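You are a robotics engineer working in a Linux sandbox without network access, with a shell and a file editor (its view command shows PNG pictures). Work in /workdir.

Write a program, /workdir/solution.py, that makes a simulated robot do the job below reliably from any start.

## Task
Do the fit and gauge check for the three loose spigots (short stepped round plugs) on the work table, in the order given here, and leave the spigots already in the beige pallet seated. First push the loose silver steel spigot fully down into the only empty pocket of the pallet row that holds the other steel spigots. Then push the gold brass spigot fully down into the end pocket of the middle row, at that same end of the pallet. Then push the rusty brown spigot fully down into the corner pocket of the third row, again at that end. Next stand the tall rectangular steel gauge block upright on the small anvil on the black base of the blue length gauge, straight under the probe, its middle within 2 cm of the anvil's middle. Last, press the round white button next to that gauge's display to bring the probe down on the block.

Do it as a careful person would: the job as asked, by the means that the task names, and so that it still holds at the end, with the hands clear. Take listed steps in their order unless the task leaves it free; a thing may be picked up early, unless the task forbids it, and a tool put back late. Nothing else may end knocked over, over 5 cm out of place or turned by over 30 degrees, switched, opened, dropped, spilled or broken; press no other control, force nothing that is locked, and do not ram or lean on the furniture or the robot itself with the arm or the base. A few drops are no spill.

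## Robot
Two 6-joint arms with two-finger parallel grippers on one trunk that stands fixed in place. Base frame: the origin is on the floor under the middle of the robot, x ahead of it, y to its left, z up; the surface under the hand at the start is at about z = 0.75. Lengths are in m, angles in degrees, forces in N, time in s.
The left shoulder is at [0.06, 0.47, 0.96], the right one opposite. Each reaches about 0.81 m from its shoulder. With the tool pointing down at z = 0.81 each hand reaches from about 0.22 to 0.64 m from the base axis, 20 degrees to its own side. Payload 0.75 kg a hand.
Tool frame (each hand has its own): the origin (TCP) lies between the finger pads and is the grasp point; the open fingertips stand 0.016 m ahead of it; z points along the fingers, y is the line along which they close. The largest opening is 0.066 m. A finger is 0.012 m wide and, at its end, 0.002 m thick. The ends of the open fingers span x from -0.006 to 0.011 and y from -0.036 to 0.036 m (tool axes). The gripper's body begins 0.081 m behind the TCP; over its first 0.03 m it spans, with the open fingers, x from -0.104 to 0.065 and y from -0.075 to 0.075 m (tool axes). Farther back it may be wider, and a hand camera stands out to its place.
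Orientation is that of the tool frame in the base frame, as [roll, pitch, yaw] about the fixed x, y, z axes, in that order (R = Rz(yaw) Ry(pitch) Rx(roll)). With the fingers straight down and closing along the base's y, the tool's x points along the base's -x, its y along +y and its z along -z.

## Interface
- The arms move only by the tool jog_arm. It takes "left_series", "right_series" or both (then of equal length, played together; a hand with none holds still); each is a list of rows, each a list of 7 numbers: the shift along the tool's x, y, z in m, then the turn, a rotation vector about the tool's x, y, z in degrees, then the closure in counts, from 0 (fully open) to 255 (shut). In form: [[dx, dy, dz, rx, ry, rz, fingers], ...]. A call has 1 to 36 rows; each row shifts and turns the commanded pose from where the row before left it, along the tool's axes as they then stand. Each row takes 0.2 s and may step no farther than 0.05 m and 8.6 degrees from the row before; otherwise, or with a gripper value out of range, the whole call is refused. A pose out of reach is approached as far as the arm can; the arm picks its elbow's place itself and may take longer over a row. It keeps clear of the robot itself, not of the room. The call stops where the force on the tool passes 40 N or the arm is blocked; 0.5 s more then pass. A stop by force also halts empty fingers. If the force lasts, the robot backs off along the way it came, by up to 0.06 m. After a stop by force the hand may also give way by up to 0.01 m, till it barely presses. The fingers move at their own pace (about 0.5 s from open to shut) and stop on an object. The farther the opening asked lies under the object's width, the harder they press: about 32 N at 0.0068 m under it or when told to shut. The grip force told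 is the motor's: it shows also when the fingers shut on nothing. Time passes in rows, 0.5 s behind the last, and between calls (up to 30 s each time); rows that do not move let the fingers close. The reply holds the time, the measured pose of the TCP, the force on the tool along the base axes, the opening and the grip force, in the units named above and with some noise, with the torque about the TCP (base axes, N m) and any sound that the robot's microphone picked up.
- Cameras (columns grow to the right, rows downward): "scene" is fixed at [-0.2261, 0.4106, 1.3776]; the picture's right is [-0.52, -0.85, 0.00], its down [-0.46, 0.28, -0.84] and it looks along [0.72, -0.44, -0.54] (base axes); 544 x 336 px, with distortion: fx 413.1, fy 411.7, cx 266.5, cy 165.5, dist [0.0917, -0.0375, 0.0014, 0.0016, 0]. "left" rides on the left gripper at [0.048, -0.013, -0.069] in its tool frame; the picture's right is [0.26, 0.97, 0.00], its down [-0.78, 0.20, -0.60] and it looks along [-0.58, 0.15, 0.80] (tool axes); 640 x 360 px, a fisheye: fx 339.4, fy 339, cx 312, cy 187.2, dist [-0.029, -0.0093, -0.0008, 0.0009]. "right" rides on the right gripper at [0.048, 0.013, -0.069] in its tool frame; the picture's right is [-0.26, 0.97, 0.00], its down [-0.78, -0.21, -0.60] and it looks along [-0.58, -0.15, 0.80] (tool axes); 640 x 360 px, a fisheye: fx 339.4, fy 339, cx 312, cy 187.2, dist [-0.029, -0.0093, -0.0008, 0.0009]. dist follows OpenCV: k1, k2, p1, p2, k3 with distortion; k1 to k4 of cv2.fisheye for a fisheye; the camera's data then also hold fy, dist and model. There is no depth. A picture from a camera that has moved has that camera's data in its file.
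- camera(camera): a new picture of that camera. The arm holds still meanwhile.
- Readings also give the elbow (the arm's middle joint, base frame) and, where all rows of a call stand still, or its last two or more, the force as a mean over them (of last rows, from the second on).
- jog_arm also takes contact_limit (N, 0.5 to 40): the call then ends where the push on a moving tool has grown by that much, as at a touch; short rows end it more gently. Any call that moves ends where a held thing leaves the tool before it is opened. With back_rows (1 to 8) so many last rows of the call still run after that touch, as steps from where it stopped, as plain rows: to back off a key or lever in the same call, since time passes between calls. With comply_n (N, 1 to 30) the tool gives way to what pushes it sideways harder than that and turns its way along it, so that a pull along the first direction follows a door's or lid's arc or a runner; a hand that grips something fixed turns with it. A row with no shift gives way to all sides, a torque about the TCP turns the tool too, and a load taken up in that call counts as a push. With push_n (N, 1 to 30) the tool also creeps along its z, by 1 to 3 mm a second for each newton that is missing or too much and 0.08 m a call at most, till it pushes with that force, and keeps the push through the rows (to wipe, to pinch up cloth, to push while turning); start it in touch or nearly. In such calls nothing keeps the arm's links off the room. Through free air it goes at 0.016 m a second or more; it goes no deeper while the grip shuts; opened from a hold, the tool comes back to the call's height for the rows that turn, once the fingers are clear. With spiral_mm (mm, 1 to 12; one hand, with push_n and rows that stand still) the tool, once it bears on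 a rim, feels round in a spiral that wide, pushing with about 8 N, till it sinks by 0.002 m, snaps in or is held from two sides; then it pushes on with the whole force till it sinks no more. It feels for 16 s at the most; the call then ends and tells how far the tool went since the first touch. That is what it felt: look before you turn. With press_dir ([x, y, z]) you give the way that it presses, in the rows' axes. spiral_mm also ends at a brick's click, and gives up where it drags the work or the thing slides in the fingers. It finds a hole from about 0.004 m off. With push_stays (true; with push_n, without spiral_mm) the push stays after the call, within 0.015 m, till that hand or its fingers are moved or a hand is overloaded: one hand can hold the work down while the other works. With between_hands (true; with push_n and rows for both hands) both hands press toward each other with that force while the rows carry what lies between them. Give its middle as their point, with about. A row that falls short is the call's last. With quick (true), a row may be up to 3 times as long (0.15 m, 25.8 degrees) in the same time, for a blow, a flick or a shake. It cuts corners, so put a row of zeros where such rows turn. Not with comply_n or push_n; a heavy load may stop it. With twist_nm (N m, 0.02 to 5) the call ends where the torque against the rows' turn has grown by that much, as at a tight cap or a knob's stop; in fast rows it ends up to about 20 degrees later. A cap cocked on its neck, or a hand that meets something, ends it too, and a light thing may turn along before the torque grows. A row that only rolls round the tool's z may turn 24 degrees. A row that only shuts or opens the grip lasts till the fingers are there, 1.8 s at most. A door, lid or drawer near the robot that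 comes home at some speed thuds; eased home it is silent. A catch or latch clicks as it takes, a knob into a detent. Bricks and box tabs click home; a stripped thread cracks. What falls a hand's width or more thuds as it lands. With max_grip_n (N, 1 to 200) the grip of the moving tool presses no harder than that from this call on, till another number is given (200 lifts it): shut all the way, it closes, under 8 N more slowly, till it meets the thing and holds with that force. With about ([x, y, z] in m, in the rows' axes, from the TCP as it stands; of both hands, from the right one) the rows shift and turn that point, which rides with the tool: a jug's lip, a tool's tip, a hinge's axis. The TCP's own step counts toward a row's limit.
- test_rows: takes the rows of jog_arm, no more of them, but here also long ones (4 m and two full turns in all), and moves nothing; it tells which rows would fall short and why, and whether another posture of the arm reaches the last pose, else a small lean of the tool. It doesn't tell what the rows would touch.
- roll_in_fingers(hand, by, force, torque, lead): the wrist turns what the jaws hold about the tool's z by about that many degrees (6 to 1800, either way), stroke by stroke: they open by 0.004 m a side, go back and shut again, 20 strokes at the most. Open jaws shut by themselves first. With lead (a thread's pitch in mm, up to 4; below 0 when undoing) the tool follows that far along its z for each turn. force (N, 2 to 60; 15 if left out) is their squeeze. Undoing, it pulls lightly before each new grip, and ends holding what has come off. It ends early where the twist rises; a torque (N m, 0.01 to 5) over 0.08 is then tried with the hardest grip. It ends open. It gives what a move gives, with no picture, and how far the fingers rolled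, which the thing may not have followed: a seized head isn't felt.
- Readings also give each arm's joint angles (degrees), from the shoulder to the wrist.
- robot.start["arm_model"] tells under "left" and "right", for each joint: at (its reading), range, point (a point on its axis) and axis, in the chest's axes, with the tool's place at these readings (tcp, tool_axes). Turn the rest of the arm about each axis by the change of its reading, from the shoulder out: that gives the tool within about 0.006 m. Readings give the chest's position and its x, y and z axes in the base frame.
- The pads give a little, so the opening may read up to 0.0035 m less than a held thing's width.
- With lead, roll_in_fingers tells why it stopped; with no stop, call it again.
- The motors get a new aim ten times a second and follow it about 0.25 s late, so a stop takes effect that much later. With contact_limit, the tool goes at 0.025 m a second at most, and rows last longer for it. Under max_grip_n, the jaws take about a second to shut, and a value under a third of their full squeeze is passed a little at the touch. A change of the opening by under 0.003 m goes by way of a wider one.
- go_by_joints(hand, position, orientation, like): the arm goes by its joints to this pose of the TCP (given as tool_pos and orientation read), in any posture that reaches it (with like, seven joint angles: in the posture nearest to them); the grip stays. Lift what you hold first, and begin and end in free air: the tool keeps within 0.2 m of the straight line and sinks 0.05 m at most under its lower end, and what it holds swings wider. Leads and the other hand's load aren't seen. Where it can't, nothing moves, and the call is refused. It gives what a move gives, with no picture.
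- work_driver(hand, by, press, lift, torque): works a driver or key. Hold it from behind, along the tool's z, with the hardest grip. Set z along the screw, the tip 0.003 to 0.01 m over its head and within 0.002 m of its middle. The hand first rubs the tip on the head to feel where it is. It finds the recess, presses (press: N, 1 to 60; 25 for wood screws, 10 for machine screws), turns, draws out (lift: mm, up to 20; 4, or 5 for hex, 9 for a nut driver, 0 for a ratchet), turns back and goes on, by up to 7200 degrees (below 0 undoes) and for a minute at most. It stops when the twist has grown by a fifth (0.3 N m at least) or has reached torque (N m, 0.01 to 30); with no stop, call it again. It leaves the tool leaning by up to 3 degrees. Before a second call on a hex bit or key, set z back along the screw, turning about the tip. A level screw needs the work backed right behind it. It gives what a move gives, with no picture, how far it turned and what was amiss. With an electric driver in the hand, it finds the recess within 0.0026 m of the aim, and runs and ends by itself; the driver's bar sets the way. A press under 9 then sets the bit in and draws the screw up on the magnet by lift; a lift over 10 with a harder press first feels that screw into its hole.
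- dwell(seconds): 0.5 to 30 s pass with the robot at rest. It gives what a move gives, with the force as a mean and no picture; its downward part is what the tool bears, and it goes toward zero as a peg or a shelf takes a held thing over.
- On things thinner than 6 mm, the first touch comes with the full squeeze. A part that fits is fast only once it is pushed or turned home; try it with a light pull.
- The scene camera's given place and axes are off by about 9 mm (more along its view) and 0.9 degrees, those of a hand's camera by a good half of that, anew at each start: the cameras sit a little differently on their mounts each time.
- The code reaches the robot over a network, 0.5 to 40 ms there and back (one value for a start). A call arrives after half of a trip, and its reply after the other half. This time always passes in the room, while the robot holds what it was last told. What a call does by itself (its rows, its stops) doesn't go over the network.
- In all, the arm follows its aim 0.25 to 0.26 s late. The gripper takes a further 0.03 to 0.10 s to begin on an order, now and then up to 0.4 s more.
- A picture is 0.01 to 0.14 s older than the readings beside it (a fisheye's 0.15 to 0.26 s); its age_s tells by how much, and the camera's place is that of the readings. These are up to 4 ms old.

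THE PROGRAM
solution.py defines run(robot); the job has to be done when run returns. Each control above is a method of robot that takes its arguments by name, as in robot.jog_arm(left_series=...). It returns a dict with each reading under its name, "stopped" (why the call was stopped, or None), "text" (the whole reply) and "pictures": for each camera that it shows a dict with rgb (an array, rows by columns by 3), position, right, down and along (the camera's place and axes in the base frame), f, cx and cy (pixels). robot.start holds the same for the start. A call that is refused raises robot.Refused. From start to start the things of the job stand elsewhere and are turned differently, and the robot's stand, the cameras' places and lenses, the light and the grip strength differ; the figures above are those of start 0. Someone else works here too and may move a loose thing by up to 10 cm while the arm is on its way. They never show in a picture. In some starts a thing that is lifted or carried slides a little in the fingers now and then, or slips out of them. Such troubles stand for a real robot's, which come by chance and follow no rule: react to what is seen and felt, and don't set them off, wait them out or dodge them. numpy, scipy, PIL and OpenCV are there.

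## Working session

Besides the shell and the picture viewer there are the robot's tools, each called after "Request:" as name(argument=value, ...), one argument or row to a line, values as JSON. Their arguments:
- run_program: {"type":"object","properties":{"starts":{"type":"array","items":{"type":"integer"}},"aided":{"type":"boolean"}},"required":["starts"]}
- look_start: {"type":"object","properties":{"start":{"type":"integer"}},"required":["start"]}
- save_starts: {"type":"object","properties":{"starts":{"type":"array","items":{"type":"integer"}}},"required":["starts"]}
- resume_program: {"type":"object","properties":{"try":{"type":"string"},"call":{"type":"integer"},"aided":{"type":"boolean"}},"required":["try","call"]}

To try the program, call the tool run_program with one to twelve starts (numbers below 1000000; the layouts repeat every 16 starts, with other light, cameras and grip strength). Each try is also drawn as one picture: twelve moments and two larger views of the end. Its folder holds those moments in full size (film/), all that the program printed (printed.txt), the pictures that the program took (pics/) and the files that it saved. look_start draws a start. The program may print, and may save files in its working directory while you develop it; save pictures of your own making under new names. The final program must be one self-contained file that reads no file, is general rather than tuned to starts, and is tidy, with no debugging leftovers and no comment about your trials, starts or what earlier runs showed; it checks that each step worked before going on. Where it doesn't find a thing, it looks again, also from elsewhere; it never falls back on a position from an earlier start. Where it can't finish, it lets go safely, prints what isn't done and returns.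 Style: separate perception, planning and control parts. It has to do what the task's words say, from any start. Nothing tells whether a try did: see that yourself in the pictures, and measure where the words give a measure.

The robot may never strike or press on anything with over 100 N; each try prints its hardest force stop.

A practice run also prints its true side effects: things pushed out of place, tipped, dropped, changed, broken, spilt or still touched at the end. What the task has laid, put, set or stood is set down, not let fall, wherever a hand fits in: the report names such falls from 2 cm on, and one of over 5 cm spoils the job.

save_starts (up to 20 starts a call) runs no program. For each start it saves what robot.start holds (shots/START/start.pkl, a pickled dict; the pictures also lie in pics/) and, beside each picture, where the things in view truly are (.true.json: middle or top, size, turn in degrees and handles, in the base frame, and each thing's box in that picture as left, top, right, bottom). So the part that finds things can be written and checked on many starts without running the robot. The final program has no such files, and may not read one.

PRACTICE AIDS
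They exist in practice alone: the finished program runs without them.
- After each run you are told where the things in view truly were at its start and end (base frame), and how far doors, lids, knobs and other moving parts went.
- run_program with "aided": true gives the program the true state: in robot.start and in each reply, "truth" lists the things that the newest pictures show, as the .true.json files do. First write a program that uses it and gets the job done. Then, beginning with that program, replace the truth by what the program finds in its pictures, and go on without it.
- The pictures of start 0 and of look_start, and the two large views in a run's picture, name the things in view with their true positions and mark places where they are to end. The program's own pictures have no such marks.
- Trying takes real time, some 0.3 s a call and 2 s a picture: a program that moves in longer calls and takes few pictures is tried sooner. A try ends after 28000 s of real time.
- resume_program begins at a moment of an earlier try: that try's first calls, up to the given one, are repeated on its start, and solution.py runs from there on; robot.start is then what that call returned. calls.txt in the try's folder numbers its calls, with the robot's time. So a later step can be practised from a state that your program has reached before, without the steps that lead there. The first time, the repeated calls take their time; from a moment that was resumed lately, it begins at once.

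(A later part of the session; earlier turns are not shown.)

```bash
cd /workdir && cat src/d_planning.py
```

```text
# ======================================================================================
# Planning
# ======================================================================================

JOINT_RANGE = np.array([(-150, 150), (-95, 66), (36, 170), (-150, 150), (12, 118), (-168, 168)]) * DEG
HOVER = 0.07
LIFT = 0.03

# A goal is a pose in a fixture's frame and the height over it at which a part is carried in.
Goal = namedtuple("Goal", "fixture pose lift keep_yaw")
Grasp = namedtuple("Grasp", "cost hand part pick place goal")


def box_points(low, high, step=0.015):
    axes = [np.linspace(a, b, max(2, round((b - a) / step) + 1)) for a, b in zip(low, high)]
    points = np.array(list(itertools.product(*axes)))
    return points[(np.isclose(points, low) | np.isclose(points, high)).any(1)]


def gripper_points(gap):
    """Points on the gripper in the tool frame; the last 12 mm of the fingers are left out."""
    fingers = [finger_point(gap, *corner) for corner in
               itertools.product((-1, 1), (-1, 0, 1), (0, 1), (0.012, 0.02, 0.028, 0.036))]
    knuckles = [box_points((-0.025, gap / 2 + 0.005, -0.065), (0.028, gap / 2 + 0.035, -0.025)) * (1, side, 1)
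                for side in (-1, 1)]
    rail = box_points((-0.033, -0.075, -0.095), (0.033, 0.075, -0.065))
    camera = box_points((0.04, -0.025, -0.105), (0.065, 0.025, -0.072), 0.01)
    bracket = [(x, y, z) for y in (-0.03, -0.01, 0.01, 0.03) for x, z in
               ((-0.05, -0.083), (-0.068, -0.083), (-0.086, -0.083), (-0.104, -0.083), (-0.115, -0.105),
                (-0.1, -0.125), (-0.08, -0.14), (-0.06, -0.14))]
    return np.vstack([fingers, *knuckles, rail, camera, bracket])


def part_points(name):
    if name == BLOCK:
        return box_points(BLOCK_SIZE * (-0.5, -0.5, 0), BLOCK_SIZE * (0.5, 0.5, 1), 0.01)
    return np.vstack([circle_edge((0, 0, 0), FLANGE_RADIUS, 16), SPIGOT_TOP_EDGES[::4]])[:, :3]


def width_of(name):
    return BLOCK_SIZE[0] if name == BLOCK else 2 * BOSS_RADIUS


def part_height(name):
    return BLOCK_SIZE[2] if name == BLOCK else SPIGOT_HEIGHT


def weight_of(name):
    return 4.0 if name == BLOCK else 1.9


def open_gap(name):
    return width_of(name) + 0.02


class Room:
    """Everything that one hand has to keep clear of, as upright boxes with rounded corners."""

    def __init__(self, world, hand, without=None):
        self.hand, self.boxes, self.fragile = hand, [], []
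        self.add(Pose(), (-2, -2, 0), (2, 2, TABLE_Z))
        self.add(Pose(), (-0.25, -0.63, 0), (0.18, 0.63, 0.835))
        for other in HANDS:
            self.add(Pose(SHOULDERS[other]), (-0.08, -0.08, -0.2), (0.08, 0.08, 0.05), 0.08)
            if other != hand:
                self.add(Pose(SHOULDERS[other]), (-0.2, -0.08, 0.1), (0.32, 0.08, 0.5))
        if "pallet" in world.found:
            self.add(world.place("pallet"), (*-PALLET_HALF, 0), (*PALLET_HALF, PALLET_TOP))
            for pocket in filter(world.is_filled, world.filled):
                self.add_part(SPIGOTS[0], world.pocket(*pocket))
        if "gauge" in world.found:
            self.add_gauge(world.place("gauge"))
        for name, pose in world.parts.items():
            if name != without:
                self.add_part(name, pose)
        self.centres, self.turns, self.halves, self.rounding = map(np.array, zip(*self.boxes))

    def add(self, frame, low, high, rounding=0.0):
        low, high = np.array(low), np.array(high)
        self.boxes.append((frame((low + high) / 2), frame.R, (high - low) / 2, rounding))

    def add_part(self, name, pose):
        if name == BLOCK:
            self.add(pose, BLOCK_SIZE * (-0.5, -0.5, 0), BLOCK_SIZE * (0.5, 0.5, 1))
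        else:
            self.add(pose, (-0.016, -0.016, 0), (0.016, 0.016, SPIGOT_HEIGHT), 0.016)
        self.fragile.append(pose.p)

    def add_gauge(self, gauge):
        for low, high in (((-0.06, -0.065, 0), (0.13, 0.065, ANVIL_TOP)),       # base
                          ((-0.125, -0.06, 0), (-0.06, 0.06, PANEL_TOP)),       # display panel
                          (BUTTON - (0.011, 0.011, 0.02), BUTTON + (0.011, 0.011, 0)),
                          ((-0.004, -0.004, 0.145), (0.004, 0.004, 0.19)),      # probe
                          ((-0.025, -0.022, 0.185), (0.025, 0.022, 0.35)),      # head
                          ((0.025, -0.03, 0.21), (0.12, 0.03, 0.38)),           # the head's arm
                          ((0.075, -0.02, 0), (0.115, 0.02, 0.38)),             # column
                          ((-0.125, -0.47, 0), (0.07, -0.125, 0.06)),           # control box
                          ((-0.1, -0.47, 0), (0.07, -0.145, 0.1)),              # its controls
                          ((-0.12, 0.07, 0), (0.0, 0.24, 0.035)),               # fixture plate
                          ((0.07, -0.8, 0), (0.4, -0.3, 0.4))):                 # press
            self.add(gauge, low, high)
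        self.fragile.append(gauge(BUTTON))

    def distances(self, points):
        """Each point's distance from the nearest box, below zero inside one."""
        q = np.abs((points[None] - self.centres[:, None]) @ self.turns) - self.halves[:, None]
        rounding = self.rounding[:, None]
        x, y = q[..., 0] + rounding, q[..., 1] + rounding
        level = np.hypot(np.maximum(x, 0), np.maximum(y, 0)) + np.minimum(np.maximum(x, y), 0) - rounding
        return (np.hypot(np.maximum(level, 0), np.maximum(q[..., 2], 0))
                + np.minimum(np.maximum(level, q[..., 2]), 0)).min(0)

    def clearance(self, tool, body):
        """The least distance to the room from the forearm, the wrist and the body's points."""
        wrist = tool(-WRIST_TO_TOOL * UP)
        links = np.vstack([np.linspace(tool(-0.13 * UP), wrist, 4),
                           np.linspace(wrist, elbow_at(self.hand, backward(self.hand, tool)), 10)[1:8]])
        distances = self.distances(np.vstack([links, tool(body)]))
        return min(distances[:len(links)].min() - 0.04, distances[len(links):].min())


def posture_cost(hand, tool):
    """How awkward a pose is for the arm: near its limits, stretched out or with a straight wrist."""
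    joints = backward(hand, tool)
    slack = np.minimum(joints - JOINT_RANGE[:, 0], JOINT_RANGE[:, 1] - joints)
    if slack.min() < 0:
        return np.inf
    return (np.maximum(1 - slack / (18 * DEG), 0) ** 2).sum() + 0.1 * joints[3] ** 2 + 0.03 * joints[5] ** 2


def pose_cost(room, tool, body, least=0.004, ample=0.02):
    cost = posture_cost(room.hand, tool)
    if cost == np.inf:
        return cost
    clearance = room.clearance(tool, body)
    return np.inf if clearance < least else cost + 3 * max(1 - clearance / ample, 0) ** 2


def bearing(hand, point):
    return np.arctan2(point[1] - SHOULDERS[hand][1], point[0] - SHOULDERS[hand][0])


def aimed(azimuth, tilt, spin):
    """Tool axes with the fingers tilted from straight down toward an azimuth, spun about themselves."""
    return turn_z(azimuth) @ turn_y(np.pi - tilt) @ turn_z(spin)


def placed(turn, point, goal):
    """The tool pose with these axes that has one of its points at the goal."""
    return Pose(goal - turn @ point, turn)


def upright(tool, grip, goal):
    """The pose turned least from `tool` in which a part held at `grip` stands upright at the goal."""
    axis = (tool * grip).R[:, 2]
    return placed(turn_by(unit(np.cross(axis, UP)) * (tool * grip).lean) @ tool.R, grip.p, goal)


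def nearer_hand(point):
    return min(HANDS, key=lambda hand: apart(point, SHOULDERS[hand]))


def parked(hand):
    return Pose(SHOULDERS[hand] + (0.2, 0, 0.13), aimed(0, 0, 0))


def straight(start, end, stride=0.01, turn_stride=4 * DEG):
    turn = turn_vector(start.R.T @ end.R)
    count = int(max(np.linalg.norm(end.p - start.p) / stride, np.linalg.norm(turn) / turn_stride)) + 1
    return [Pose(start.p + t * (end.p - start.p), start.R @ turn_by(t * turn))
            for t in np.linspace(0, 1, count + 1)[1:]]


def swing(hand, start, end):
    """The poses on the way when all joints turn evenly."""
    a, b = backward(hand, start), backward(hand, end)
    count = int(np.linalg.norm((b - a) * (0.55, 0.55, 0.45, 0.25, 0.25, 0.22)) / 0.028) + 1
    return [forward(hand, joints) for joints in np.linspace(a, b, count + 1)[1:]]


def plan_route(room, start, end, body):
    """Legs through free air from one pose to another, or None."""
    hand = room.hand
    wanted = min(0.025, room.clearance(start, body) - 0.003, room.clearance(end, body) - 0.003)

    def withdrawn(tool, up, back):
        return tool.shifted(up * UP - back * turn_z(bearing(hand, tool.p))[:, 0])

    options = [[]]
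    for up, back in ((0.05, 0), (0.03, 0.05), (0.1, 0), (0.08, 0.08), (0.16, 0.05), (0.1, 0.16)):
        a, b = withdrawn(start, up, back), withdrawn(end, up, back)
        options += [[b], [a], [a, b]]
    options += [[*stops[:1], parked(hand), *stops[1:]] for stops in options[::3]]
    for stops in options:
        if all(posture_cost(hand, stop) < np.inf for stop in stops):
            legs = [swing(hand, a, b) for a, b in zip([start] + stops, stops + [end])]
            if all(room.clearance(tool, body) >= wanted for leg in legs for tool in leg):
                return legs
    return None


def plan_withdrawal(room, tool, body):
    """A short shift that frees the hand from among the things: up, back along the fingers, or level."""
    back = -tool.R[:, 2]
    shifts = [0.05 * unit(way) for way in (UP, back, back * (1, 1, 0.4))]
    return max(shifts, key=lambda shift: sum(
        min(room.clearance(tool.shifted(t * shift), body), 0.02) - (posture_cost(room.hand, tool.shifted(t * shift)) > 3)
        for t in (0.25, 0.5, 0.75, 1)))


def plan_viewpoint(room, camera, target, distance, spin, body):
    """A pose from which the hand's camera (a pose in the tool frame) sees the target from above,
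    with the hand spun by about `spin`; or None."""
    sight = camera.R @ unit(np.array([0.0, -0.2, 1.0]))
    options = []
    for offset, tilt, roll, far in itertools.product((-30, 0, 30), (0, 12, 24, 36, 48), range(-150, 151, 30),
                                                     (1, 1.25, 1.6)):
        turn = aimed(bearing(room.hand, target) + offset * DEG, tilt * DEG, roll * DEG)
        tool = placed(turn, camera.p + far * distance * sight, target)
        steepness = -(turn @ sight)[2]
        cost = (posture_cost(room.hand, tool) + 4 * (1 - steepness) + 2 * (far - 1)
                + wrapped((roll - offset) * DEG - spin) ** 2)
        if steepness > 0.5 and cost < np.inf:
            options.append((cost, tool))
    options.sort(key=lambda option: option[0])
    return next((tool for _, tool in options if room.clearance(tool, body) > 0.035), None)


def calibration_views(world, hand):
    """Targets, distances and spins of the views that show an arm's errors."""
    pallet, handy = world.place("pallet"), SHOULDERS[hand] * (1, 0.6, 0) + (0.33, 0, 0)
    middle = np.clip(pallet.local(handy)[1], -0.1, 0.1)
    views = ((-0.04, middle / 2, 0.3, 0), (-0.06, 0.07, 0.24, -60), (-0.03, middle, 0.25, 60), (-0.07, -0.05, 0.24, 0))
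    return ([(pallet((u, v, PALLET_TOP)), distance, spin * DEG) for u, v, distance, spin in views]
            + [(world.place("gauge")(BUTTON), 0.22, 0.0)])


def search_points(world, near):
    """Where to look for a loose part: at the place near which it should be, then outward from it."""
    grid = [np.array([x, y, TABLE_Z]) for x in (0.32, 0.47) for y in np.arange(-0.72, 0.73, 0.16)]
    return [near] + sorted(grid, key=lambda point: apart(point, near))


def plan_carry(room, start, end, body, foot, least):
    """Legs that carry a part low and upright from one raised pose to another, if possible not over
    other things; or None if no way is clear by `least`. foot is the part's foot in the tool frame."""
    hand, a, b = room.hand, start(foot), end(foot)
    twist = np.arctan2(*(end.R @ start.R.T)[[1, 0], 0])
    wanted = np.clip(min(room.clearance(start, body), room.clearance(end, body)) - 0.002, least, 0.012)
    across = np.cross(UP, unit((b - a) * (1, 1, 0)))
    options = []
    for share, side, lift in itertools.product((0.25, 0.5, 0.75), (0, -0.04, 0.04, -0.08, 0.08, -0.13, 0.13),
                                               (0, 0.012, 0.025, 0.05)):
        middle = a + share * (b - a) + side * across
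        corners = [np.r_[p[:2], max(a[2], b[2]) + lift] for p in (a, middle, b)]
        track = np.vstack([np.linspace(*corners[:2], 12), np.linspace(*corners[1:], 12)])
        passing = min(np.hypot(*(track - point)[:, :2].T).min() for point in room.fragile)
        cost = (apart(a, middle) + apart(middle, b) + 8 * lift + 10 * max(0.045 - passing, 0)
                + 0.01 * abs(share - 0.5))
        options.append((cost, share, corners))
    options.sort(key=lambda option: option[0])
    best, best_clearance = None, least
    for _, share, corners in options[:60]:
        stops = [start] + [placed(turn_z(t * twist) @ start.R, foot, corner)
                           for t, corner in zip((0, share, 1), corners)] + [end]
        legs = [straight(p, q, 0.015) for p, q in zip(stops, stops[1:]) if np.abs(p.step_to(q)).max() > 0.001]
        tools = [tool for leg in legs for tool in leg] or [end]
        joints = np.array([backward(hand, tool) for tool in [start] + tools])
        if ((joints > JOINT_RANGE[:, 0] - 3 * DEG).all() and (joints < JOINT_RANGE[:, 1] + 3 * DEG).all()
                and np.abs(np.diff(joints, axis=0)).max() < 25 * DEG):
            clearance = min(room.clearance(tool, body) for tool in tools)
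            if clearance >= wanted:
                return legs
            if clearance > best_clearance + 0.001:
                best, best_clearance = legs, clearance
    return best


def grip_height(name):
    return 0.03 if name == BLOCK else 0.016


def pocket_goal(row, column):
    return Goal("pallet", Pose((POCKET_ROWS[row], POCKET_COLUMNS[column], POCKET_FLOOR)),
                PALLET_TOP - POCKET_FLOOR + 0.012, False)


def anvil_goal():
    """A little short of the anvil's middle, which keeps the hand's camera off the probe."""
    return Goal("gauge", Pose((-0.004, 0, ANVIL_TOP)), 0.01, False)


def table_goal(world, pose, keep_yaw):
    return Goal("pallet", world.place("pallet").inverse() * pose, LIFT, keep_yaw)


def plan_grasp(world, name, pose, goal, busy_hand=None, any_yaw=False):
    """The best way for either hand to take a part from its pose to the goal in one go, or None.
    With any_yaw, the part counts as turned however the hand would like it."""
    body, end = gripper_points(open_gap(name)), world.at(goal)
    rooms = {hand: Room(world, hand, name) for hand in HANDS}
    tilts = (0, 10, 20, 28, 35, 42, 46, 50, 54) if name == BLOCK else (0, 10, 18, 25, 32, 38, 44)
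    faces = np.arange(4) * np.pi / 2
    fan = np.array([0, -12, 12, -20, 20, -30, 30, -45, 45, -60, 60, -80, 80]) * DEG
    grasps = []
    for hand, tilt, spin in itertools.product(HANDS, np.array(tilts) * DEG, (0, np.pi)):
        def options(at, square, above):
            azimuths = at.yaw + faces if square else bearing(hand, at.p) + fan
            tools = [placed(aimed(azimuth, tilt, spin), PAD, at(grip_height(name) * UP)) for azimuth in azimuths]
            costs = [pose_cost(rooms[hand], tool, body) for tool in tools]
            costs = [cost + 0.5 * pose_cost(rooms[hand], tool.shifted(above * UP), body) if cost < np.inf else cost
                     for cost, tool in zip(costs, tools)]
            return sorted((entry for entry in zip(costs, azimuths, tools) if entry[0] < np.inf),
                          key=lambda entry: entry[0])[:5]

        places = options(end, goal.keep_yaw, goal.lift)
        picks = places and options(pose, name == BLOCK and not any_yaw, HOVER)
        for pick, place in itertools.product(picks, places):
            cost = (pick[0] + place[0] + 2 * tilt ** 2 + 0.2 * wrapped(place[1] - pick[1]) ** 2
                    + 0.5 * (busy_hand not in (None, hand)))
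            part = Pose.standing(*pose.p[:2], pick[1], pose.p[2]) if any_yaw else pose
            grasps.append(Grasp(cost, hand, part, pick[2], place[2], goal))
    for grasp in sorted(grasps, key=lambda grasp: grasp.cost)[:12]:
        grip = grasp.pick.inverse() * grasp.part
        load = np.vstack([gripper_points(width_of(name)), grip(part_points(name))])
        if plan_carry(rooms[grasp.hand], grasp.pick.shifted(LIFT * UP), grasp.place.shifted(goal.lift * UP),
                      load, grip.p, 0.004):
            return grasp
    return None


def relay_middle(world, pose, goal):
    """The middle of the patch of table on which a part may be stood on its way to a goal."""
    return np.array([0.4, pose.p[1] + np.clip(world.at(goal).p[1] - pose.p[1], -0.06, 0.06), TABLE_Z])


def relay_spots(world, name):
    """Spots around a part, its own included, that lie well clear of the known things."""
    here, pallet = world.parts[name].p, world.place("pallet")
    grid = [np.array([x, here[1] + y, TABLE_Z]) for x in np.arange(0.3, 0.53, 0.055) for y in np.arange(-3, 4) * 0.06]
    return [here] * world.is_open(here) + [
        spot for spot in grid if world.is_open(spot) and (np.abs(pallet.local(spot)[:2]) > PALLET_HALF + 0.04).any()
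        and all(apart(spot, pose.p) > 0.06 for other, pose in world.parts.items() if other != name)]


def plan_relay(world, name, goal, spots, busy_hand, most):
    """A grasp that stands a part on one of these free spots of the table, from where a second
    grasp that costs less than `most` takes it on to the goal; or None."""
    pose, relays = world.parts[name], []
    for spot in spots:
        second = plan_grasp(world, name, Pose(spot), goal, any_yaw=True)
        if second and second.cost < most:
            first = plan_grasp(world, name, pose, table_goal(world, second.part, name == BLOCK), busy_hand)
            if first:
                relays.append((second.cost + 0.5 * first.cost + apart(spot, pose.p), first))
    return min(relays, key=lambda relay: relay[0])[1] if relays else None


def plan_press(world, busy_hand):
    """The hand and the pose with which shut fingers best touch the gauge's button, or None."""
    gauge, body, options = world.place("gauge"), gripper_points(0), []
    for hand in HANDS:
        room = Room(world, hand)
        for offset, tilt, spin in itertools.product(range(-60, 61, 15), (0, 10, 20, 30, 40), (0, np.pi)):
            turn = aimed(bearing(hand, gauge(BUTTON)) + offset * DEG, tilt * DEG, spin)
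            tool = placed(turn, FINGERTIP, gauge(BUTTON))
            cost = (pose_cost(room, tool.shifted(0.015 * UP), body, 0.012, 0.025)
                    + pose_cost(room, tool.shifted(0.05 * UP), body, 0.012, 0.03)
                    + (tilt * DEG) ** 2 + 0.5 * (hand != busy_hand))
            probe_way = np.hypot(*(tool(body) - gauge.p)[:, :2].T).min()
            if cost < np.inf and probe_way > 0.02:
                options.append((cost, hand, tool))
    return min(options, key=lambda option: option[0])[1:] if options else None
```

```bash
cd /workdir && cat src/e_control.py; cat dev/debug.py
```

```text
# ======================================================================================
# Control
# ======================================================================================

STIFFNESS = np.array([150.0, 150.0, 150.0, 40.0, 40.0, 40.0])
LINK_WEIGHTS = np.array([5.1, 7.4, 7.4])
WRIST = np.arange(6) >= 3
SHUT = 255


class Setback(Exception):
    """A step didn't go as planned."""


class Arm:
    """Moves one arm. Its joints are soft and stick, so each command leads its target by the
    joints' sag and by their friction in the direction of travel. The rest is learned as a trim."""

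    def __init__(self, robot, world, hand):
        self.robot, self.world, self.hand = robot, world, hand
        self.closure, self.weight = 0, 0.0
        self.heading, self.trim = np.zeros(6), np.zeros((2, 6))
        self.note(robot.start)
        self.command, self.command_known = forward(hand, self.joints), False

    @property
    def tool(self):
        return self.world.tool(self.hand, self.joints)

    def note(self, reply):
        self.reply = reply
        self.joints = backward(self.hand, tool_reading(reply, self.hand))
        self.gap = reply[self.hand + "_finger_gap"]

    def lead(self, joints, push=0.0):
        """How far the command has to lie beyond these joint angles; push is a downward force."""
        tool, elbow = forward(self.hand, joints), elbow_at(self.hand, joints)
        masses = np.array([elbow, (elbow + tool(-WRIST_TO_TOOL * UP)) / 2, tool(-0.115 * UP)])
        torque = LINK_WEIGHTS @ (masses - SHOULDERS[self.hand]) @ turn_z(joints[0])[:, 0]
        sag = np.array([0, -0.31 - 0.14 * torque, -0.4, 0, 0, 0]) * DEG
        friction = np.array([0.2, 0.62 + 0.08 * torque, 0.4, 0.28, 0.3, 0.3]) * DEG
        load = (self.weight - push) * point_slopes(self.hand, joints, PAD)[2] / STIFFNESS
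        trim = (self.trim[0] * (1 - self.heading) + self.trim[1] * (1 + self.heading)) / 2
        return sag + self.heading * friction + load + trim

    def take_command(self):
        """Sets the commanded pose anew, where the arm stands, so that it is known exactly."""
        self.heading = np.zeros(6)
        self.command = forward(self.hand, self.joints + self.lead(self.joints))
        angles = Rotation.from_matrix(self.command.R).as_euler("xyz", degrees=True)
        self.note(self.robot.go_by_joints(hand=self.hand, position=self.command.p.tolist(),
                                          orientation=angles.tolist(),
                                          like=list(self.reply[self.hand + "_joint angles"])))
        self.command_known = True

    def play(self, commands, rest=2, **options):
        """Sends a series of commanded poses, and lets the arm come to rest."""
        rows = []
        for command in commands:
            for pose in straight(self.command, command, 0.04, 8 * DEG):
                step = self.command.step_to(pose)
                rows.append([*step[:3].tolist(), *(step[3:] / DEG).tolist(), self.closure])
                self.command = pose
        rows += [[0, 0, 0, 0, 0, 0, self.closure]] * rest
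        for first in range(0, len(rows), 36):
            self.note(self.robot.jog_arm(**{self.hand + "_series": rows[first:first + 36]}, **options))
            trouble = self.reply["stopped"] or next((key for key in self.reply if "out of reach" in key), None)
            if trouble:
                self.command, self.command_known = forward(self.hand, self.joints), False
                raise Setback(f"the {self.hand} arm stopped: {trouble}")

    def drive(self, targets, push=0.0, free=True):
        """Moves through a series of joint readings. Only moves through free air adjust the trim."""
        commands, last = [backward(self.hand, self.command)], self.joints
        for target in targets:
            heading = np.sign(target - last) * (np.abs(target - last) > 0.02 * DEG)
            turns_about, self.heading = (heading != self.heading)[:3].any(), heading
            for joints, force in [(last, 0.0)] * int(turns_about) + [(target, push)]:
                commands.append(np.where(WRIST & (heading == 0), commands[-1], joints + self.lead(joints, force)))
            last = target
        self.play([forward(self.hand, command) for command in commands[1:]])
        if free:
            shortfall = np.clip(last - self.joints, -DEG, DEG)
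            self.trim += np.array([self.heading < 0, self.heading > 0]) * shortfall
            self.trim = np.clip(self.trim, -1.5 * DEG, 1.5 * DEG)

    def follow(self, legs):
        """Takes the tool through its true poses."""
        if not self.command_known:
            self.take_command()
        self.drive([self.world.readings_for(self.hand, tool) for leg in legs for tool in leg])

    def slide(self, point, goal, wrist=None, **options):
        """Takes a point of the tool straight to a goal. The wrist's joints, which move in jerks,
        stay as they are unless new readings are given for them."""
        start, joints, targets = self.tool(point), self.joints.copy(), []
        wrist = joints[3:].copy() if wrist is None else wrist
        count = int(max(np.linalg.norm(goal - start) / 0.008, np.abs(wrist - joints[3:]).max() / (3 * DEG))) + 1
        for t in np.linspace(0, 1, count + 1)[1:]:
            joints[3:] = self.joints[3:] + t * (wrist - self.joints[3:])
            joints = self.world.readings_with_point_at(self.hand, joints, point, start + t * (goal - start))
            targets.append(joints)
        self.drive(targets, **options)

    def settle(self, point, goal, tolerance=0.001):
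        for _ in range(3):
            if np.linalg.norm(self.tool(point) - goal) > tolerance:
                self.slide(point, goal)

    def set_wrist(self, tool, point, goal):
        """Gives the wrist the angles that it has in a tool pose, with a point of the tool at a goal."""
        wrist = self.world.readings_for(self.hand, tool)[3:]
        for _ in range(2):
            if np.abs(wrist - self.joints[3:]).max() > 0.7 * DEG:
                self.slide(point, goal, wrist)

    def push_down(self, point, goal, force):
        """Lowers a point to a goal, and a little farther if need be, till it bears on something
        with about this force. Tells whether it does."""
        for depth in (0.001, 0.004, 0.008):
            self.slide(point, goal - depth * UP, push=force, free=False)
            print("pushed", self.tool(point) - goal)
            if self.tool(point)[2] > goal[2] - depth - 0.001:
                return True
        return False

    def relax(self):
        """Stops pressing on whatever the tool touches."""
        self.drive([self.joints], free=False)

    def open(self, gap):
        self.closure = int(np.clip(round(SHUT * (1 - gap / FULL_GAP)), 0, SHUT))
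        self.weight = 0.0
        self.play([], rest=3)


Held = namedtuple("Held", "name grip grasp")


class Job:
    """The steps of the fit and gauge check. One arm works at a time while the other is parked."""

    def __init__(self, robot):
        self.robot, self.world = robot, World(robot.start)
        self.arms = {hand: Arm(robot, self.world, hand) for hand in HANDS}
        self.arm, self.held, self.calibrated = None, None, set()

    # ---- Moving about

    def body(self):
        """The points of the hand and of what it holds, in the tool frame."""
        points = gripper_points(self.arm.gap)
        return np.vstack([points, self.held.grip(part_points(self.held.name))]) if self.held else points

    def room(self, without=None):
        return Room(self.world, self.arm.hand, without)

    def travel(self, tool):
        legs = plan_route(self.room(), self.arm.tool, tool, self.body())
        if legs is None:
            raise Setback(f"there is no free way for the {self.arm.hand} arm")
        self.arm.follow(legs)

    def withdraw(self):
        """Takes the hand a little way up or back, whichever is freer."""
        shift = plan_withdrawal(self.room(), self.arm.tool, self.body())
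        self.arm.slide(PAD, self.arm.tool(PAD) + shift)

    def park(self):
        if self.arm and np.linalg.norm(self.arm.tool.p - parked(self.arm.hand).p) > 0.03:
            self.travel(parked(self.arm.hand))

    def use(self, hand):
        """Makes this the working arm, and calibrates it if it hasn't worked yet."""
        if self.arm is not self.arms[hand]:
            self.park()
            self.arm = self.arms[hand]
        if hand not in self.calibrated:
            self.calibrate()
        return self.arm

    # ---- Looking

    def picture(self, camera):
        return self.robot.camera(camera=camera)["pictures"][camera]

    def look(self, picture=None):
        """Takes a picture with the working hand and brings the world and the grip up to date."""
        arm = self.arm
        shot = self.world.shot(arm.hand, picture or self.picture(arm.hand))
        arm.joints = shot.joints
        shot.view.hide_fingers(arm.tool, arm.gap)
        if self.held:
            name, grip, _ = self.held
            fit = fit_held(shot.view, name, arm.tool, grip)
            print("held fit %.2f %.2f" % (fit.score, fit.seen), (arm.tool * grip).step_to(fit.pose), arm.gap)
            if fit.score > 0.35:
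                self.held = self.held._replace(grip=arm.tool.inverse() * fit.pose)
            shot.view.hide((arm.tool * self.held.grip)(part_points(name)), 5)
        self.world.discover(shot)
        self.seen = self.world.track(shot)
        return shot.view

    def go_view(self, target, distance=0.22, spin=0.0):
        """Brings the working hand's camera to where it sees a point. Tells whether it could."""
        tool = plan_viewpoint(self.room(), self.world.mounts[self.arm.hand], target, distance, spin, self.body())
        if tool:
            self.travel(tool)
        return tool is not None

    def view_of(self, target, distance=0.22):
        """A view of a point from whichever hand can get one, or None."""
        for hand in sorted(HANDS, key=lambda hand: hand != self.arm.hand):
            camera = self.world.mounts[hand]
            if plan_viewpoint(Room(self.world, hand), camera, target, distance, 0, gripper_points(FULL_GAP)):
                self.use(hand).open(FULL_GAP)
                if self.go_view(target, distance):
                    return self.look()
        return None

    def calibrate(self):
        """Looks at the pallet with the hand turned several ways. That shows the errors of the
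        arm and of its camera, and then where the fingers lie before that camera."""
        arm, pictures = self.arm, []
        arm.open(FULL_GAP)
        for target, distance, spin in calibration_views(self.world, arm.hand):
            if self.go_view(target, distance, spin):
                pictures.append(self.picture(arm.hand))
                view = self.look(pictures[-1])
                if "pallet" in self.seen:
                    self.world.note_pockets(view)
        if pictures:
            blend = dict(pictures[-1], rgb=np.mean([picture["rgb"] for picture in pictures], 0))
            shot = self.world.shot(arm.hand, blend)
            fit = locate_fingers(shot.view, arm.tool, arm.gap)
            print("fingers", fit and fit.score)
            if fit:
                self.world.learn(shot, "fingers", fit)
        self.calibrated.add(arm.hand)

    def survey(self):
        """Finds the pallet, the gauge and the loose parts."""
        world = self.world
        world.discover(world.shot("scene", self.robot.start["pictures"]["scene"]))
        for self.arm in self.arms.values():
            self.park()
        shot = world.shot("scene", self.picture("scene"))
        world.track(shot)
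        world.discover(shot)
        if len(world.found) < 2:
            raise Setback("the pallet or the gauge wasn't found")
        self.use(nearer_hand(world.place("pallet").p))
        shot = world.shot("scene", self.picture("scene"))
        world.track(shot)
        world.note_parts(shot.view, PARTS_AREA)
        print("scene parts", {n: p.p for n, p in world.parts.items()})
        for name in SPIGOTS + (BLOCK,):
            self.find(name)

    def find(self, name):
        """Looks for a loose part, first where it was last seen and then all over the table."""
        world = self.world
        if name in world.confirmed:
            return
        for target in search_points(world, world.likely_place(name)):
            view = self.view_of(target)
            if view and name in world.note_parts(view, around(target, 0.2)):
                return
        raise Setback(f"the {name} wasn't found")

    # ---- Picking and placing

    def choose_grasp(self, name, goal):
        """A grasp that takes a part to its goal, or else to a better place on the table."""
        world, pose = self.world, self.world.parts[name]
        grasp = plan_grasp(world, name, pose, goal, self.arm.hand)
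        if grasp is None or grasp.cost > (5 if name == BLOCK else 3):
            view = self.view_of(relay_middle(world, pose, goal), 0.3)
            spots = [spot for spot in relay_spots(world, name) if apart(spot, pose.p) < 0.001 or view and is_bare(view, spot)]
            print("spots", len(spots))
            grasp = plan_relay(world, name, goal, spots, self.arm.hand, grasp.cost - 0.7 if grasp else np.inf) or grasp
        if grasp is None:
            raise Setback(f"no hand can bring the {name} to its place")
        print("grasp", name, grasp.hand, grasp.cost, grasp.goal is goal)
        return grasp

    def inspect(self, name):
        """A close look at a part that is about to be taken; returns its pose."""
        view, pose = self.look(), self.world.parts[name]
        fit = fit_standing(view, name, pose, 0.004, 0.003)
        print("inspect %.2f %.2f" % (fit.score, fit.seen), pose.step_to(fit.pose))
        if fit.score < 0.45 or fit.seen < 0.4 or (name != BLOCK and spigot_kind(view, fit.pose) != name):
            self.world.forget(name)
            self.world.note_parts(view, around(pose.p, 0.15))
            raise Setback(f"the {name} isn't where it was")
        self.world.parts[name] = Pose.standing(*fit.pose.p[:2], fit.pose.yaw, pose.p[2])
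        return fit.pose

    def pick(self, name, grasp):
        arm = self.use(grasp.hand)
        arm.open(open_gap(name))
        self.travel(grasp.pick.shifted(HOVER * UP))
        for height in (part_height(name) + 0.008 - grip_height(name), 0.0, 0.0):
            pose = self.inspect(name)
            if apart(pose.p, grasp.part.p) > 0.012:
                raise Setback(f"the {name} has moved")
            pose = Pose(pose.p, turn_z(pose.yaw if name == BLOCK else grasp.part.yaw))
            tool = pose * grasp.part.inverse() * grasp.pick
            if height:
                arm.set_wrist(tool, PAD, tool(PAD) + height * UP)
            arm.settle(PAD, tool(PAD) + height * UP, 0.0015)
        arm.open(0)
        print("gap", arm.gap, arm.reply[arm.hand + "_gripper_force"])
        grip = arm.tool.inverse() * pose
        self.held = Held(name, grip.shifted((0, -grip(grip_height(name) * UP)[1], 0)), grasp)
        self.world.forget(name)
        self.check_grip()
        arm.weight = weight_of(name)
        arm.slide(PAD, arm.tool(PAD) + LIFT * UP)
        self.look()

    def check_grip(self):
        name, grip, _ = self.held
        if not 0.024 < self.arm.gap < width_of(name) + 0.003:
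            self.world.lose(name, (self.arm.tool * grip).p)
            self.held = None
            self.arm.open(open_gap(name))
            raise Setback(f"the {name} isn't in the fingers")

    def place(self):
        """Carries the held part to its goal, lines it up there, pushes it down and lets go."""
        arm, (name, grip, grasp) = self.arm, self.held
        goal = grasp.goal
        end = upright(grasp.place, grip, self.world.at(goal).p + goal.lift * UP)
        legs = plan_carry(self.room(), arm.tool, end, self.body(), grip.p, 0.001)
        if legs is None:
            raise Setback(f"there is no free way for the {name}")
        arm.follow(legs)
        for attempt in range(6):
            self.check_grip()
            self.look()
            foot, target = self.held.grip.p, self.world.at(goal).p
            over = target + (goal.lift - 0.006) * UP
            error = arm.tool(foot) - over
            print("line up", self.seen, error, (arm.tool * self.held.grip).lean / DEG)
            if attempt and np.hypot(*error[:2]) < (0.0012 if name != BLOCK else 0.002):
                break
            if attempt < 2:
                arm.set_wrist(upright(grasp.place, self.held.grip, target), foot, over)
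            arm.settle(foot, over, 0.0008)
        arm.slide(foot, target + 0.002 * UP, free=False)
        print("down", arm.tool(foot) - target, arm.reply[arm.hand + "_ft_force"])
        arm.push_down(foot, target, 8.0 if name != BLOCK else 5.0)
        self.look()
        print("pushed seen", (arm.tool * self.held.grip).p - self.world.at(goal).p, (arm.tool * self.held.grip).lean / DEG)
        arm.weight = 0.0
        arm.relax()
        arm.open(open_gap(name))
        self.held = None
        self.withdraw()

    def stands_at(self, name, goal):
        pose = self.world.at(goal)
        fit = fit_standing(self.look(), name, Pose(pose.p, self.turn_hint), 0.004, 0.003)
        print("placed %.2f %.2f" % (fit.score, fit.seen), pose.local(fit.pose.p))
        return fit

    def bring(self, name, goal):
        for _ in range(5):
            try:
                if not self.held:
                    self.find(name)
                    self.pick(name, self.choose_grasp(name, goal))
                stop = self.held.grasp.goal
                self.turn_hint = turn_z((self.held.grasp.place * self.held.grip).yaw)
                self.place()
                fit = self.stands_at(name, stop)
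                if stop is goal:
                    return
                self.world.parts[name] = Pose.standing(*fit.pose.p[:2], fit.pose.yaw)
                self.world.confirmed.add(name)
            except Setback as setback:
                print("SETBACK", setback)
                self.picture(self.arm.hand)
                self.picture("scene")
                if self.held:
                    try:
                        self.check_grip()
                    except Setback as setback:
                        print("SETBACK", setback)
                if not self.held:
                    self.withdraw()
        raise Setback(f"the {name} isn't in its place")

    def press(self):
        hand, tool = plan_press(self.world, self.arm.hand)
        arm = self.use(hand)
        arm.open(0)
        self.travel(tool.shifted(0.05 * UP))
        for height in (0.012, 0.008):
            self.look()
            button = self.world.place("gauge")(BUTTON)
            arm.set_wrist(tool, FINGERTIP, button + height * UP)
            arm.settle(FINGERTIP, button + height * UP)
        self.look()
        arm.push_down(FINGERTIP, button - 0.004 * UP, 6.0)
        print("press", arm.tool(FINGERTIP) - button, arm.reply[arm.hand + "_ft_force"])
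        self.look()
        arm.slide(FINGERTIP, button + 0.05 * UP)
        self.look()
        self.view_of(button, 0.2)

    def run(self):
        world = self.world
        self.survey()
        print({k: np.round(v, 2).tolist() for k, v in sorted(world.filled.items()) if k[0] == 0})
        for row, name in enumerate(SPIGOTS):
            self.bring(name, pocket_goal(row, 0))
            world.filled[row, 0] = [1.0]
        self.bring(BLOCK, anvil_goal())
        world.parts[BLOCK] = Pose(world.at(anvil_goal()).p, self.turn_hint)
        self.press()
        self.park()
        self.picture("scene")


def run(robot):
    Job(robot).run()


# ---- development hooks
import pickle as _pickle, time as _time, traceback as _tb
np.set_printoptions(precision=4, suppress=True, linewidth=220)
_run = run
_J = []
_init = Job.__init__
def _init2(self, robot):
    _J[:] = [self]; _init(self, robot)
Job.__init__ = _init2


class _Rec:
    def __init__(s, robot):
        s.robot, s.start, s.Refused, s.log, s.n, s.truth = robot, robot.start, robot.Refused, [], 0, None
    def __getattr__(s, k):
        f = getattr(s.robot, k)
        def call(**kw):
            r = f(**kw); s.n += 1
            q = dict(r)
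            if q.get('pictures'): q['pictures'] = {c: {a: b for a, b in p.items() if a != 'rgb'} for c, p in q['pictures'].items()}
            s.log.append((k, kw, q))
            if k == 'camera': s.truth = r.get('truth'); print('  [%d %s]' % (s.n, kw['camera']))
            for key in r:
                if 'sound' in key or 'hear' in key: print('  [%d] sound' % s.n, key, r[key])
            return r
        return call


_drive = Arm.drive
def _drive2(self, targets, *a, **k):
    j0 = self.joints
    _drive(self, targets, *a, **k)
    print('    [%d] drive %s n=%d head %s err %s mm %s F %s' % (self.robot.n, self.hand[0], len(targets), self.heading.astype(int), np.round((targets[-1] - self.joints) / DEG, 2),
          np.round((forward(self.hand, targets[-1]).p - forward(self.hand, self.joints).p) * 1e3, 1), self.reply[self.hand + '_ft_force']))
Arm.drive = _drive2


def run(robot):
    rec = _Rec(robot); t = _time.time()
    try:
        _run(rec)
    except Exception:
        print(_tb.format_exc())
    finally:
        print('calls', rec.n, 'cpu %.0f' % _time.process_time(), 'wall %.0f' % (_time.time() - t))
        if type(robot).__name__ != 'Replay':
            _pickle.dump((dict(robot.start), rec.log), open('log.pkl', 'wb'))
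```

View /workdir/start0/pics/000_scene.png

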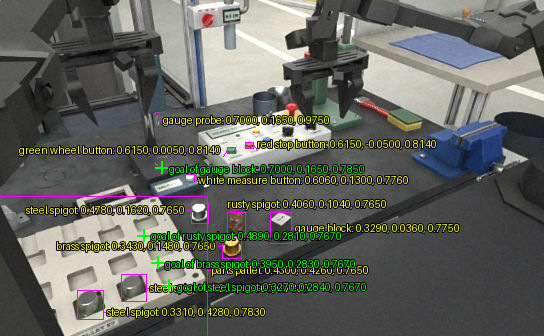

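```bash
cd /workdir && cat dev/rp.py dev/pv.py dev/tr.py dev/k3.py; ls runs/009_start2; grep -v drive runs/009_start3/printed.txt | head -150; nproc
```

```text
"""Replay of a logged try with the solution.py of that try (or another file)."""
import pickle, glob, sys, types, cv2, numpy as np, io, contextlib
class End(BaseException): pass
def folder(k): return sorted(glob.glob(f'/workdir/runs/{k}*'))[0]
class Replay:
    replay=1
    class Refused(Exception): pass
    def __init__(s,k,upto=None):
        s.dir=folder(k); s.start,s.log=pickle.load(open(s.dir+'/log.pkl','rb')); s.n=0; s.upto=upto or len(s.log)
        s.files=dict(zip([i for i,l in enumerate(s.log) if l[0]=='camera'],sorted([f for f in glob.glob(s.dir+'/pics/*.png') if not f.split('/')[-1].startswith('000')],key=lambda f:int(f.split('/')[-1].split('_')[0]))))
    def reply(s,i):
        k,kw,r=s.log[i]; r=dict(r)
        if r.get('pictures'): r['pictures']={c:dict(p,rgb=cv2.imread(s.files[i])[:,:,::-1].copy()) for c,p in r['pictures'].items()}
        return r
    def __getattr__(s,k):
        def call(**kw):
            if s.n>=s.upto: raise End()
            assert s.log[s.n][0]==k,(s.n,k,s.log[s.n][0]); s.n+=1
            return s.reply(s.n-1)
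        return call
def load(k,src=None):
    m=types.ModuleType('sol'); sys.modules['sol']=m; exec(compile(open(src or folder(k)+'/solution.py').read(),'sol','exec'),m.__dict__); return m
def replay(k,upto=None,src=None,m=None,quiet=True):
    m=m or load(k,src); r=Replay(k,upto)
    with contextlib.redirect_stdout(io.StringIO() if quiet else sys.stdout):
        try: m.run(r)
        except End: pass
    return m,m._J[0],r
def commands(k):
    """(hand, commanded joints, previous measured, measured, kwargs) for each jog call"""
    import lib as L
    start,log=pickle.load(open(folder(k)+'/log.pkl','rb')); cmd={}; out=[]; last={h:L.backward(h,L.tool_reading(start,h)) for h in L.HANDS}
    for i,(name,kw,r) in enumerate(log):
        if name=='go_by_joints': h=kw['hand']; cmd[h]=L.Pose(kw['position'],L.Rotation.from_euler('xyz',kw['orientation'],degrees=True).as_matrix())
        elif name=='jog_arm':
            h=[a for a in kw if a.endswith('series')][0].split('_')[0]
            if h not in cmd: continue
            path=[L.backward(h,cmd[h])]
            for row in kw[h+'_series']: cmd[h]=cmd[h].stepped(np.r_[row[:3],np.array(row[3:6])*L.DEG]); path.append(L.backward(h,cmd[h]))
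            out.append(dict(i=i+1,hand=h,path=np.array(path),before=last[h],after=L.backward(h,L.tool_reading(r,h)),r=r))
        else: continue
        last[h]=L.backward(h,L.tool_reading(r,h))
    return out
"""pv.py RUN call call ... : montage of the pictures taken at these calls (my numbering)"""
import sys; from rp import *
r=Replay(sys.argv[1]); keys=sorted(r.files)
calls=[int(a) for a in sys.argv[2:]]
ims=[]
for c in calls:
    i=keys[c] if c<0 else c-1
    im=cv2.imread(r.files[i]); im=cv2.resize(im,(640,360)); im=np.clip((im/255.)**.8*255,0,255).astype(np.uint8); cv2.putText(im,str(i+1),(5,20),0,.6,(0,255,255),2); ims.append(im)
if len(ims)%2: ims.append(ims[0]*0)
cv2.imwrite('../v/m.png',np.vstack([np.hstack(ims[i:i+2]) for i in range(0,len(ims),2)]))
"""tr.py RUN: when the loose things truly moved"""
import sys; from rp import *
np.set_printoptions(precision=3,suppress=True)
r=Replay(sys.argv[1]); last={}
for i,(k,kw,q) in enumerate([('start',{},r.start)]+r.log):
    if 'left_tool_pos' in q: tool={h:np.array(q[h+'_tool_pos']) for h in('left','right')}; gap={h:q[h+'_finger_gap'] for h in tool}
    T=q.get('truth') or []
    if isinstance(T,dict): T=T['things']
    seen=set()
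    for t in T:
        n=t['name']
        if n in('brass spigot','rusty spigot','gauge block','steel spigot','parts pallet') and n not in seen:
            c=np.array(t['centre'])
            if n=='steel spigot' and n in last and c[2]>.78 and abs(t['yaw']+90)<6: continue
            seen.add(n); h=min(tool,key=lambda h:np.linalg.norm(tool[h]-c))
            if n not in last or np.linalg.norm(c-last[n][0])>.004 or abs(t['tilt']-last[n][2])>3:
                print(i,k,n,c,'tilt',t['tilt'],'yaw',t['yaw'],'last seen',last.get(n,(0,None))[1],'tool',h[0],tool[h],'gap',gap[h])
            last[n]=(c,i,t['tilt'])
from k2 import *
res={n:[] for n in SPIGOTS}
for tag,n,v,pose in items():
    body = pose(np.vstack([circle_edge(z * UP, r, 16)[:, :3] for z, r in ((0.03, 0.006), (0.03, 0.012), (0.02, 0.013), (0.012, 0.013), (0.004, 0.018))]))
    px=v.rgb[::6,::6][v.free[::6,::6]>.5]+5; cast=np.median(px/px.mean(1,keepdims=True),0)
    o=[]
    for wb in (cast,1):
        c=sample(v.rgb,v.project(body))/wb; e=(c[:,:2]-c[:,2:])/(c.mean(1,keepdims=True)+40)*v.shows(body)[:,None]
        r,g=e[e[:,0]>=np.percentile(e[:,0],65)].mean(0); o+=[r,g/r]
    res[n].append(o)
for n,a in res.items(): a=np.array(a); print(n,a.min(0),a.max(0))
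# pockets
F,E=[],[]
def pviews():
    for f in sorted(glob.glob('kinds_*.pkl')):
        _,pk=pickle.load(open(f,'rb')); r=Replay(pk[0]['run'])
        for o in pk:
            if o['call']>35: continue
            v=View(list(r.reply(o['call']-1)['pictures'].values())[0]); v.pose=Pose(*o['cam']); v.free=np.unpackbits(o['free'])[:v.free.size].reshape(v.free.shape).astype(np.float32)
            yield v,Pose(*o['pallet'])
    for o,v,T in cviews(): yield v,T['pallet']
for v,P in pviews():
    for r,c in itertools.product(range(3),range(5)):
        pose=P*Pose((POCKET_ROWS[r],POCKET_COLUMNS[c],POCKET_FLOOR))
        if unit(v.pose.p-pose.p)[2]<.55 or agreement(v,spigot_outline,pose)[1]<.8: continue
        top=pose(np.vstack([circle_edge(z*UP,q,12)[:,:3] for z,q in ((.03,.005),(.03,.01),(.02,.008),(.01,.008))])); rim=pose(rectangle_edge((0,0),(.029,.029),.0125,.006)[:,:3])
        a=sample(v.rgb,v.project(top))[v.shows(top)]+5; b=colour_at(v,rim)
        tint=np.median(np.log(a[:,2]/a[:,0]))-np.log(b[2]/b[0])
        (F if r==0 and c>0 else E).append((fit_standing(v,SPIGOTS[0],pose,.002).score,tint))
F,E=np.array(F),np.array(E); q=[0,1,5,50,95,99,100]
for nm,A in (('filled',F),('empty',E)): print(nm,len(A),'edge',np.percentile(A[:,0],q),'tint',np.percentile(A[:,1],q)*10,'sum',np.percentile(A[:,0]+3*A[:,1],q))
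calls.txt
film
film.png
log.pkl
pics
printed.txt
solution.py
  [5 scene]
  [8 left]
  [10 left]
  [12 left]
  [14 left]
  [16 left]
fingers 0.9898689931134868
  [17 scene]
scene parts {'gauge block': array([ 0.3875, -0.3367,  0.75  ]), 'steel spigot': array([ 0.3557, -0.2162,  0.75  ])}
  [20 left]
  [23 left]
{(0, 1): [0.43, 0.59], (0, 2): [0.52, 0.58], (0, 3): [0.69, 0.64, 0.77], (0, 4): [0.75]}
grasp steel spigot right 0.9316151554491621 True
  [28 right]
  [30 right]
  [32 right]
  [34 right]
  [36 right]
fingers 0.9887543906666942
  [39 right]
inspect 0.23 1.00 [-0.0005  0.0013 -0.0008  0.0004  0.0004 -0.    ]
SETBACK the steel spigot isn't where it was
  [40 right]
  [41 scene]
grasp steel spigot right 0.43608793317257094 True
  [45 right]
inspect 0.81 1.00 [ 0.0004  0.0002 -0.0001 -0.0004  0.0014  0.    ]
  [49 right]
inspect 0.81 1.00 [-0.0001  0.0001  0.0003  0.0001  0.0019  0.    ]
  [52 right]
inspect 0.75 1.00 [-0.0002 -0.0001  0.0003  0.0005  0.0007 -0.    ]
gap 0.0294 24.4
  [56 right]
held fit 0.65 0.67 [ 0.0003  0.0017 -0.0011  0.0664 -0.043  -0.0005] 0.0294
  [58 right]
held fit 0.77 0.65 [-0.0004 -0.0007 -0.0005 -0.0674  0.046   0.0015] 0.0294
line up ['pallet'] [-0.0019  0.0004  0.0066] 4.677903423384983
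  [63 right]
held fit 0.70 0.64 [-0.0002  0.0004  0.0014  0.0773 -0.012   0.0002] 0.0294
line up ['pallet'] [0.0006 0.0003 0.0013] 5.974732130346686
down [-0.0009 -0.0005  0.0013] [-6.0, -10.9, 2.2]
pushed [-0.0008 -0.0008  0.0007]
  [66 right]
held fit 0.72 0.64 [-0.0007 -0.0021  0.0014 -0.0896  0.0202 -0.0015] 0.0294
pushed seen [-0.0022 -0.0019  0.0021] 1.3923178807451808
  [70 right]
placed 0.74 1.00 [-0.0025  0.0001  0.0013]
grasp brass spigot right 0.5466612023470039 True
  [73 right]
inspect 0.29 1.00 [-0.0004 -0.0015  0.001  -0.0012  0.0003 -0.    ]
SETBACK the brass spigot isn't where it was
  [74 right]
  [75 scene]
grasp brass spigot right 0.43860649871472285 True
  [79 right]
inspect 0.75 1.00 [-0.     -0.0001  0.0011  0.0007  0.0004 -0.    ]
  [82 right]
inspect 0.76 1.00 [ 0.0005 -0.0002 -0.0011  0.     -0.0015  0.    ]
  [86 right]
inspect 0.72 1.00 [-0.0006  0.0003 -0.0003 -0.0011 -0.0012 -0.    ]
gap 0.029 24.6
  [91 right]
held fit 0.76 0.61 [ 0.0003  0.     -0.0007 -0.0163  0.0072  0.0001] 0.029
  [93 right]
held fit 0.84 0.61 [-0.0002 -0.     -0.     -0.0095  0.008   0.0003] 0.029
line up ['pallet'] [-0.0022 -0.0021  0.0038] 1.1989287889427944
  [98 right]
held fit 0.83 0.61 [-0.0005  0.0001  0.0003  0.007   0.0053  0.0003] 0.029
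line up ['pallet'] [-0.0016 -0.0014 -0.0011] 1.5537702046231607
  [101 right]
held fit 0.83 0.61 [-0.0002  0.0001  0.0001  0.005   0.0041  0.0001] 0.029
line up ['pallet'] [-0.0007  0.0007 -0.0001] 1.5232074722001405
down [-0.0005  0.0004  0.0017] [-11.1, -12.1, 2.4]
pushed [0.0001 0.0005 0.0006]
  [104 right]
held fit 0.79 0.60 [ 0.0003  0.     -0.0005 -0.0182  0.019   0.0001] 0.029
pushed seen [-0.     0.001  0.   ] 1.5407315884392738
  [108 right]
placed 0.70 1.00 [-0.0008  0.0006  0.0019]
grasp rusty spigot right 0.4273095641487619 True
  [111 right]
inspect 0.21 1.00 [ 0.0013  0.0015 -0.0046 -0.0001  0.0004  0.    ]
SETBACK the rusty spigot isn't where it was
  [112 right]
  [113 scene]
grasp rusty spigot right 0.4269700892905791 True
  [117 right]
inspect 0.72 1.00 [-0.0006 -0.0004  0.004   0.0004 -0.0003  0.    ]
  [122 right]
inspect 0.70 1.00 [ 0.0001  0.0003  0.0026  0.001   0.0012 -0.    ]
  [126 right]
inspect 0.66 1.00 [-0.     -0.0001  0.0022  0.0023  0.0016  0.    ]
gap 0.029 25.5
  [130 right]
held fit 0.62 0.64 [ 0.0005  0.0009 -0.0025 -0.0087  0.0224 -0.    ] 0.029
  [132 right]
held fit 0.60 0.61 [ 0.0003 -0.0005  0.0011 -0.0067 -0.0245 -0.0003] 0.029
line up ['pallet', 'gauge'] [-0.0007  0.0017  0.0061] 1.7266243104555778
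  [137 right]
held fit 0.62 0.61 [ 0.0001 -0.0001  0.0001  0.0013 -0.0043 -0.0002] 0.029
line up ['pallet', 'gauge'] [ 0.      0.0004 -0.0002] 1.5947805298452222
down [-0.0003  0.0003  0.0017] [-15.2, -12.1, 0.7]
pushed [ 0.0001 -0.0009  0.0007]
  [140 right]
held fit 0.73 0.64 [-0.0005  0.0004 -0.0004 -0.011   0.0272  0.0009] 0.0294
pushed seen [-0.0005  0.      0.0004] 1.1307905320817893
  [144 right]
placed 0.55 1.00 [-0.0014 -0.0006 -0.0011]
grasp gauge block right 4.310719120270575 True
  [147 right]
inspect 0.73 1.00 [ 0.0015  0.0004 -0.0003  0.0024 -0.0038 -0.0007]
  [150 right]
inspect 0.76 1.00 [ 0.0001  0.0002 -0.0005 -0.0013 -0.0052 -0.002 ]
  [154 right]
inspect 0.74 1.00 [ 0.     -0.0004 -0.0003  0.0004 -0.0045 -0.0012]
gap 0.0297 25.2
  [160 right]
held fit 0.87 0.73 [ 0.0016 -0.001   0.0007 -0.0054 -0.0026  0.0022] 0.0297
  [162 right]
held fit 0.91 0.73 [ 0.     -0.0003  0.0002 -0.0059 -0.0034  0.0042] 0.0297
line up [] [0.0002 0.0029 0.0124] 0.8469533472643619
  [166 right]
held fit 0.83 0.73 [-0.0001 -0.0002  0.     -0.0045  0.002  -0.0009] 0.0297
line up [] [-0.0019  0.0011 -0.0012] 0.5641647100791841
  [170 right]
held fit 0.83 0.73 [ 0.     -0.     -0.     -0.0008 -0.0001 -0.0007] 0.0297
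line up [] [-0.0014  0.0004 -0.0007] 0.5934595225076328
down [ 0.0002 -0.0008  0.0027] [-11.1, -5.9, 3.2]
pushed [ 0.0011 -0.0006  0.001 ]
  [173 right]
held fit 0.87 0.73 [-0.0002  0.      0.0001  0.0001  0.0043  0.0003] 0.0297
pushed seen [-0.0009  0.0004  0.0002] 1.0557885599694306
  [177 right]
placed 0.73 0.54 [ 0.0009  0.0024 -0.0007]
  [182 right]
  [185 right]
  [188 right]
  [189] sound heard click
pushed [-0.003  -0.0011  0.0024]
press [-0.003  -0.0011 -0.0016] [-17.7, -4.9, 17.4]
  [190 right]
  [192 right]
  [195 right]
  [197 scene]
calls 197 cpu 31 wall 659
2
```

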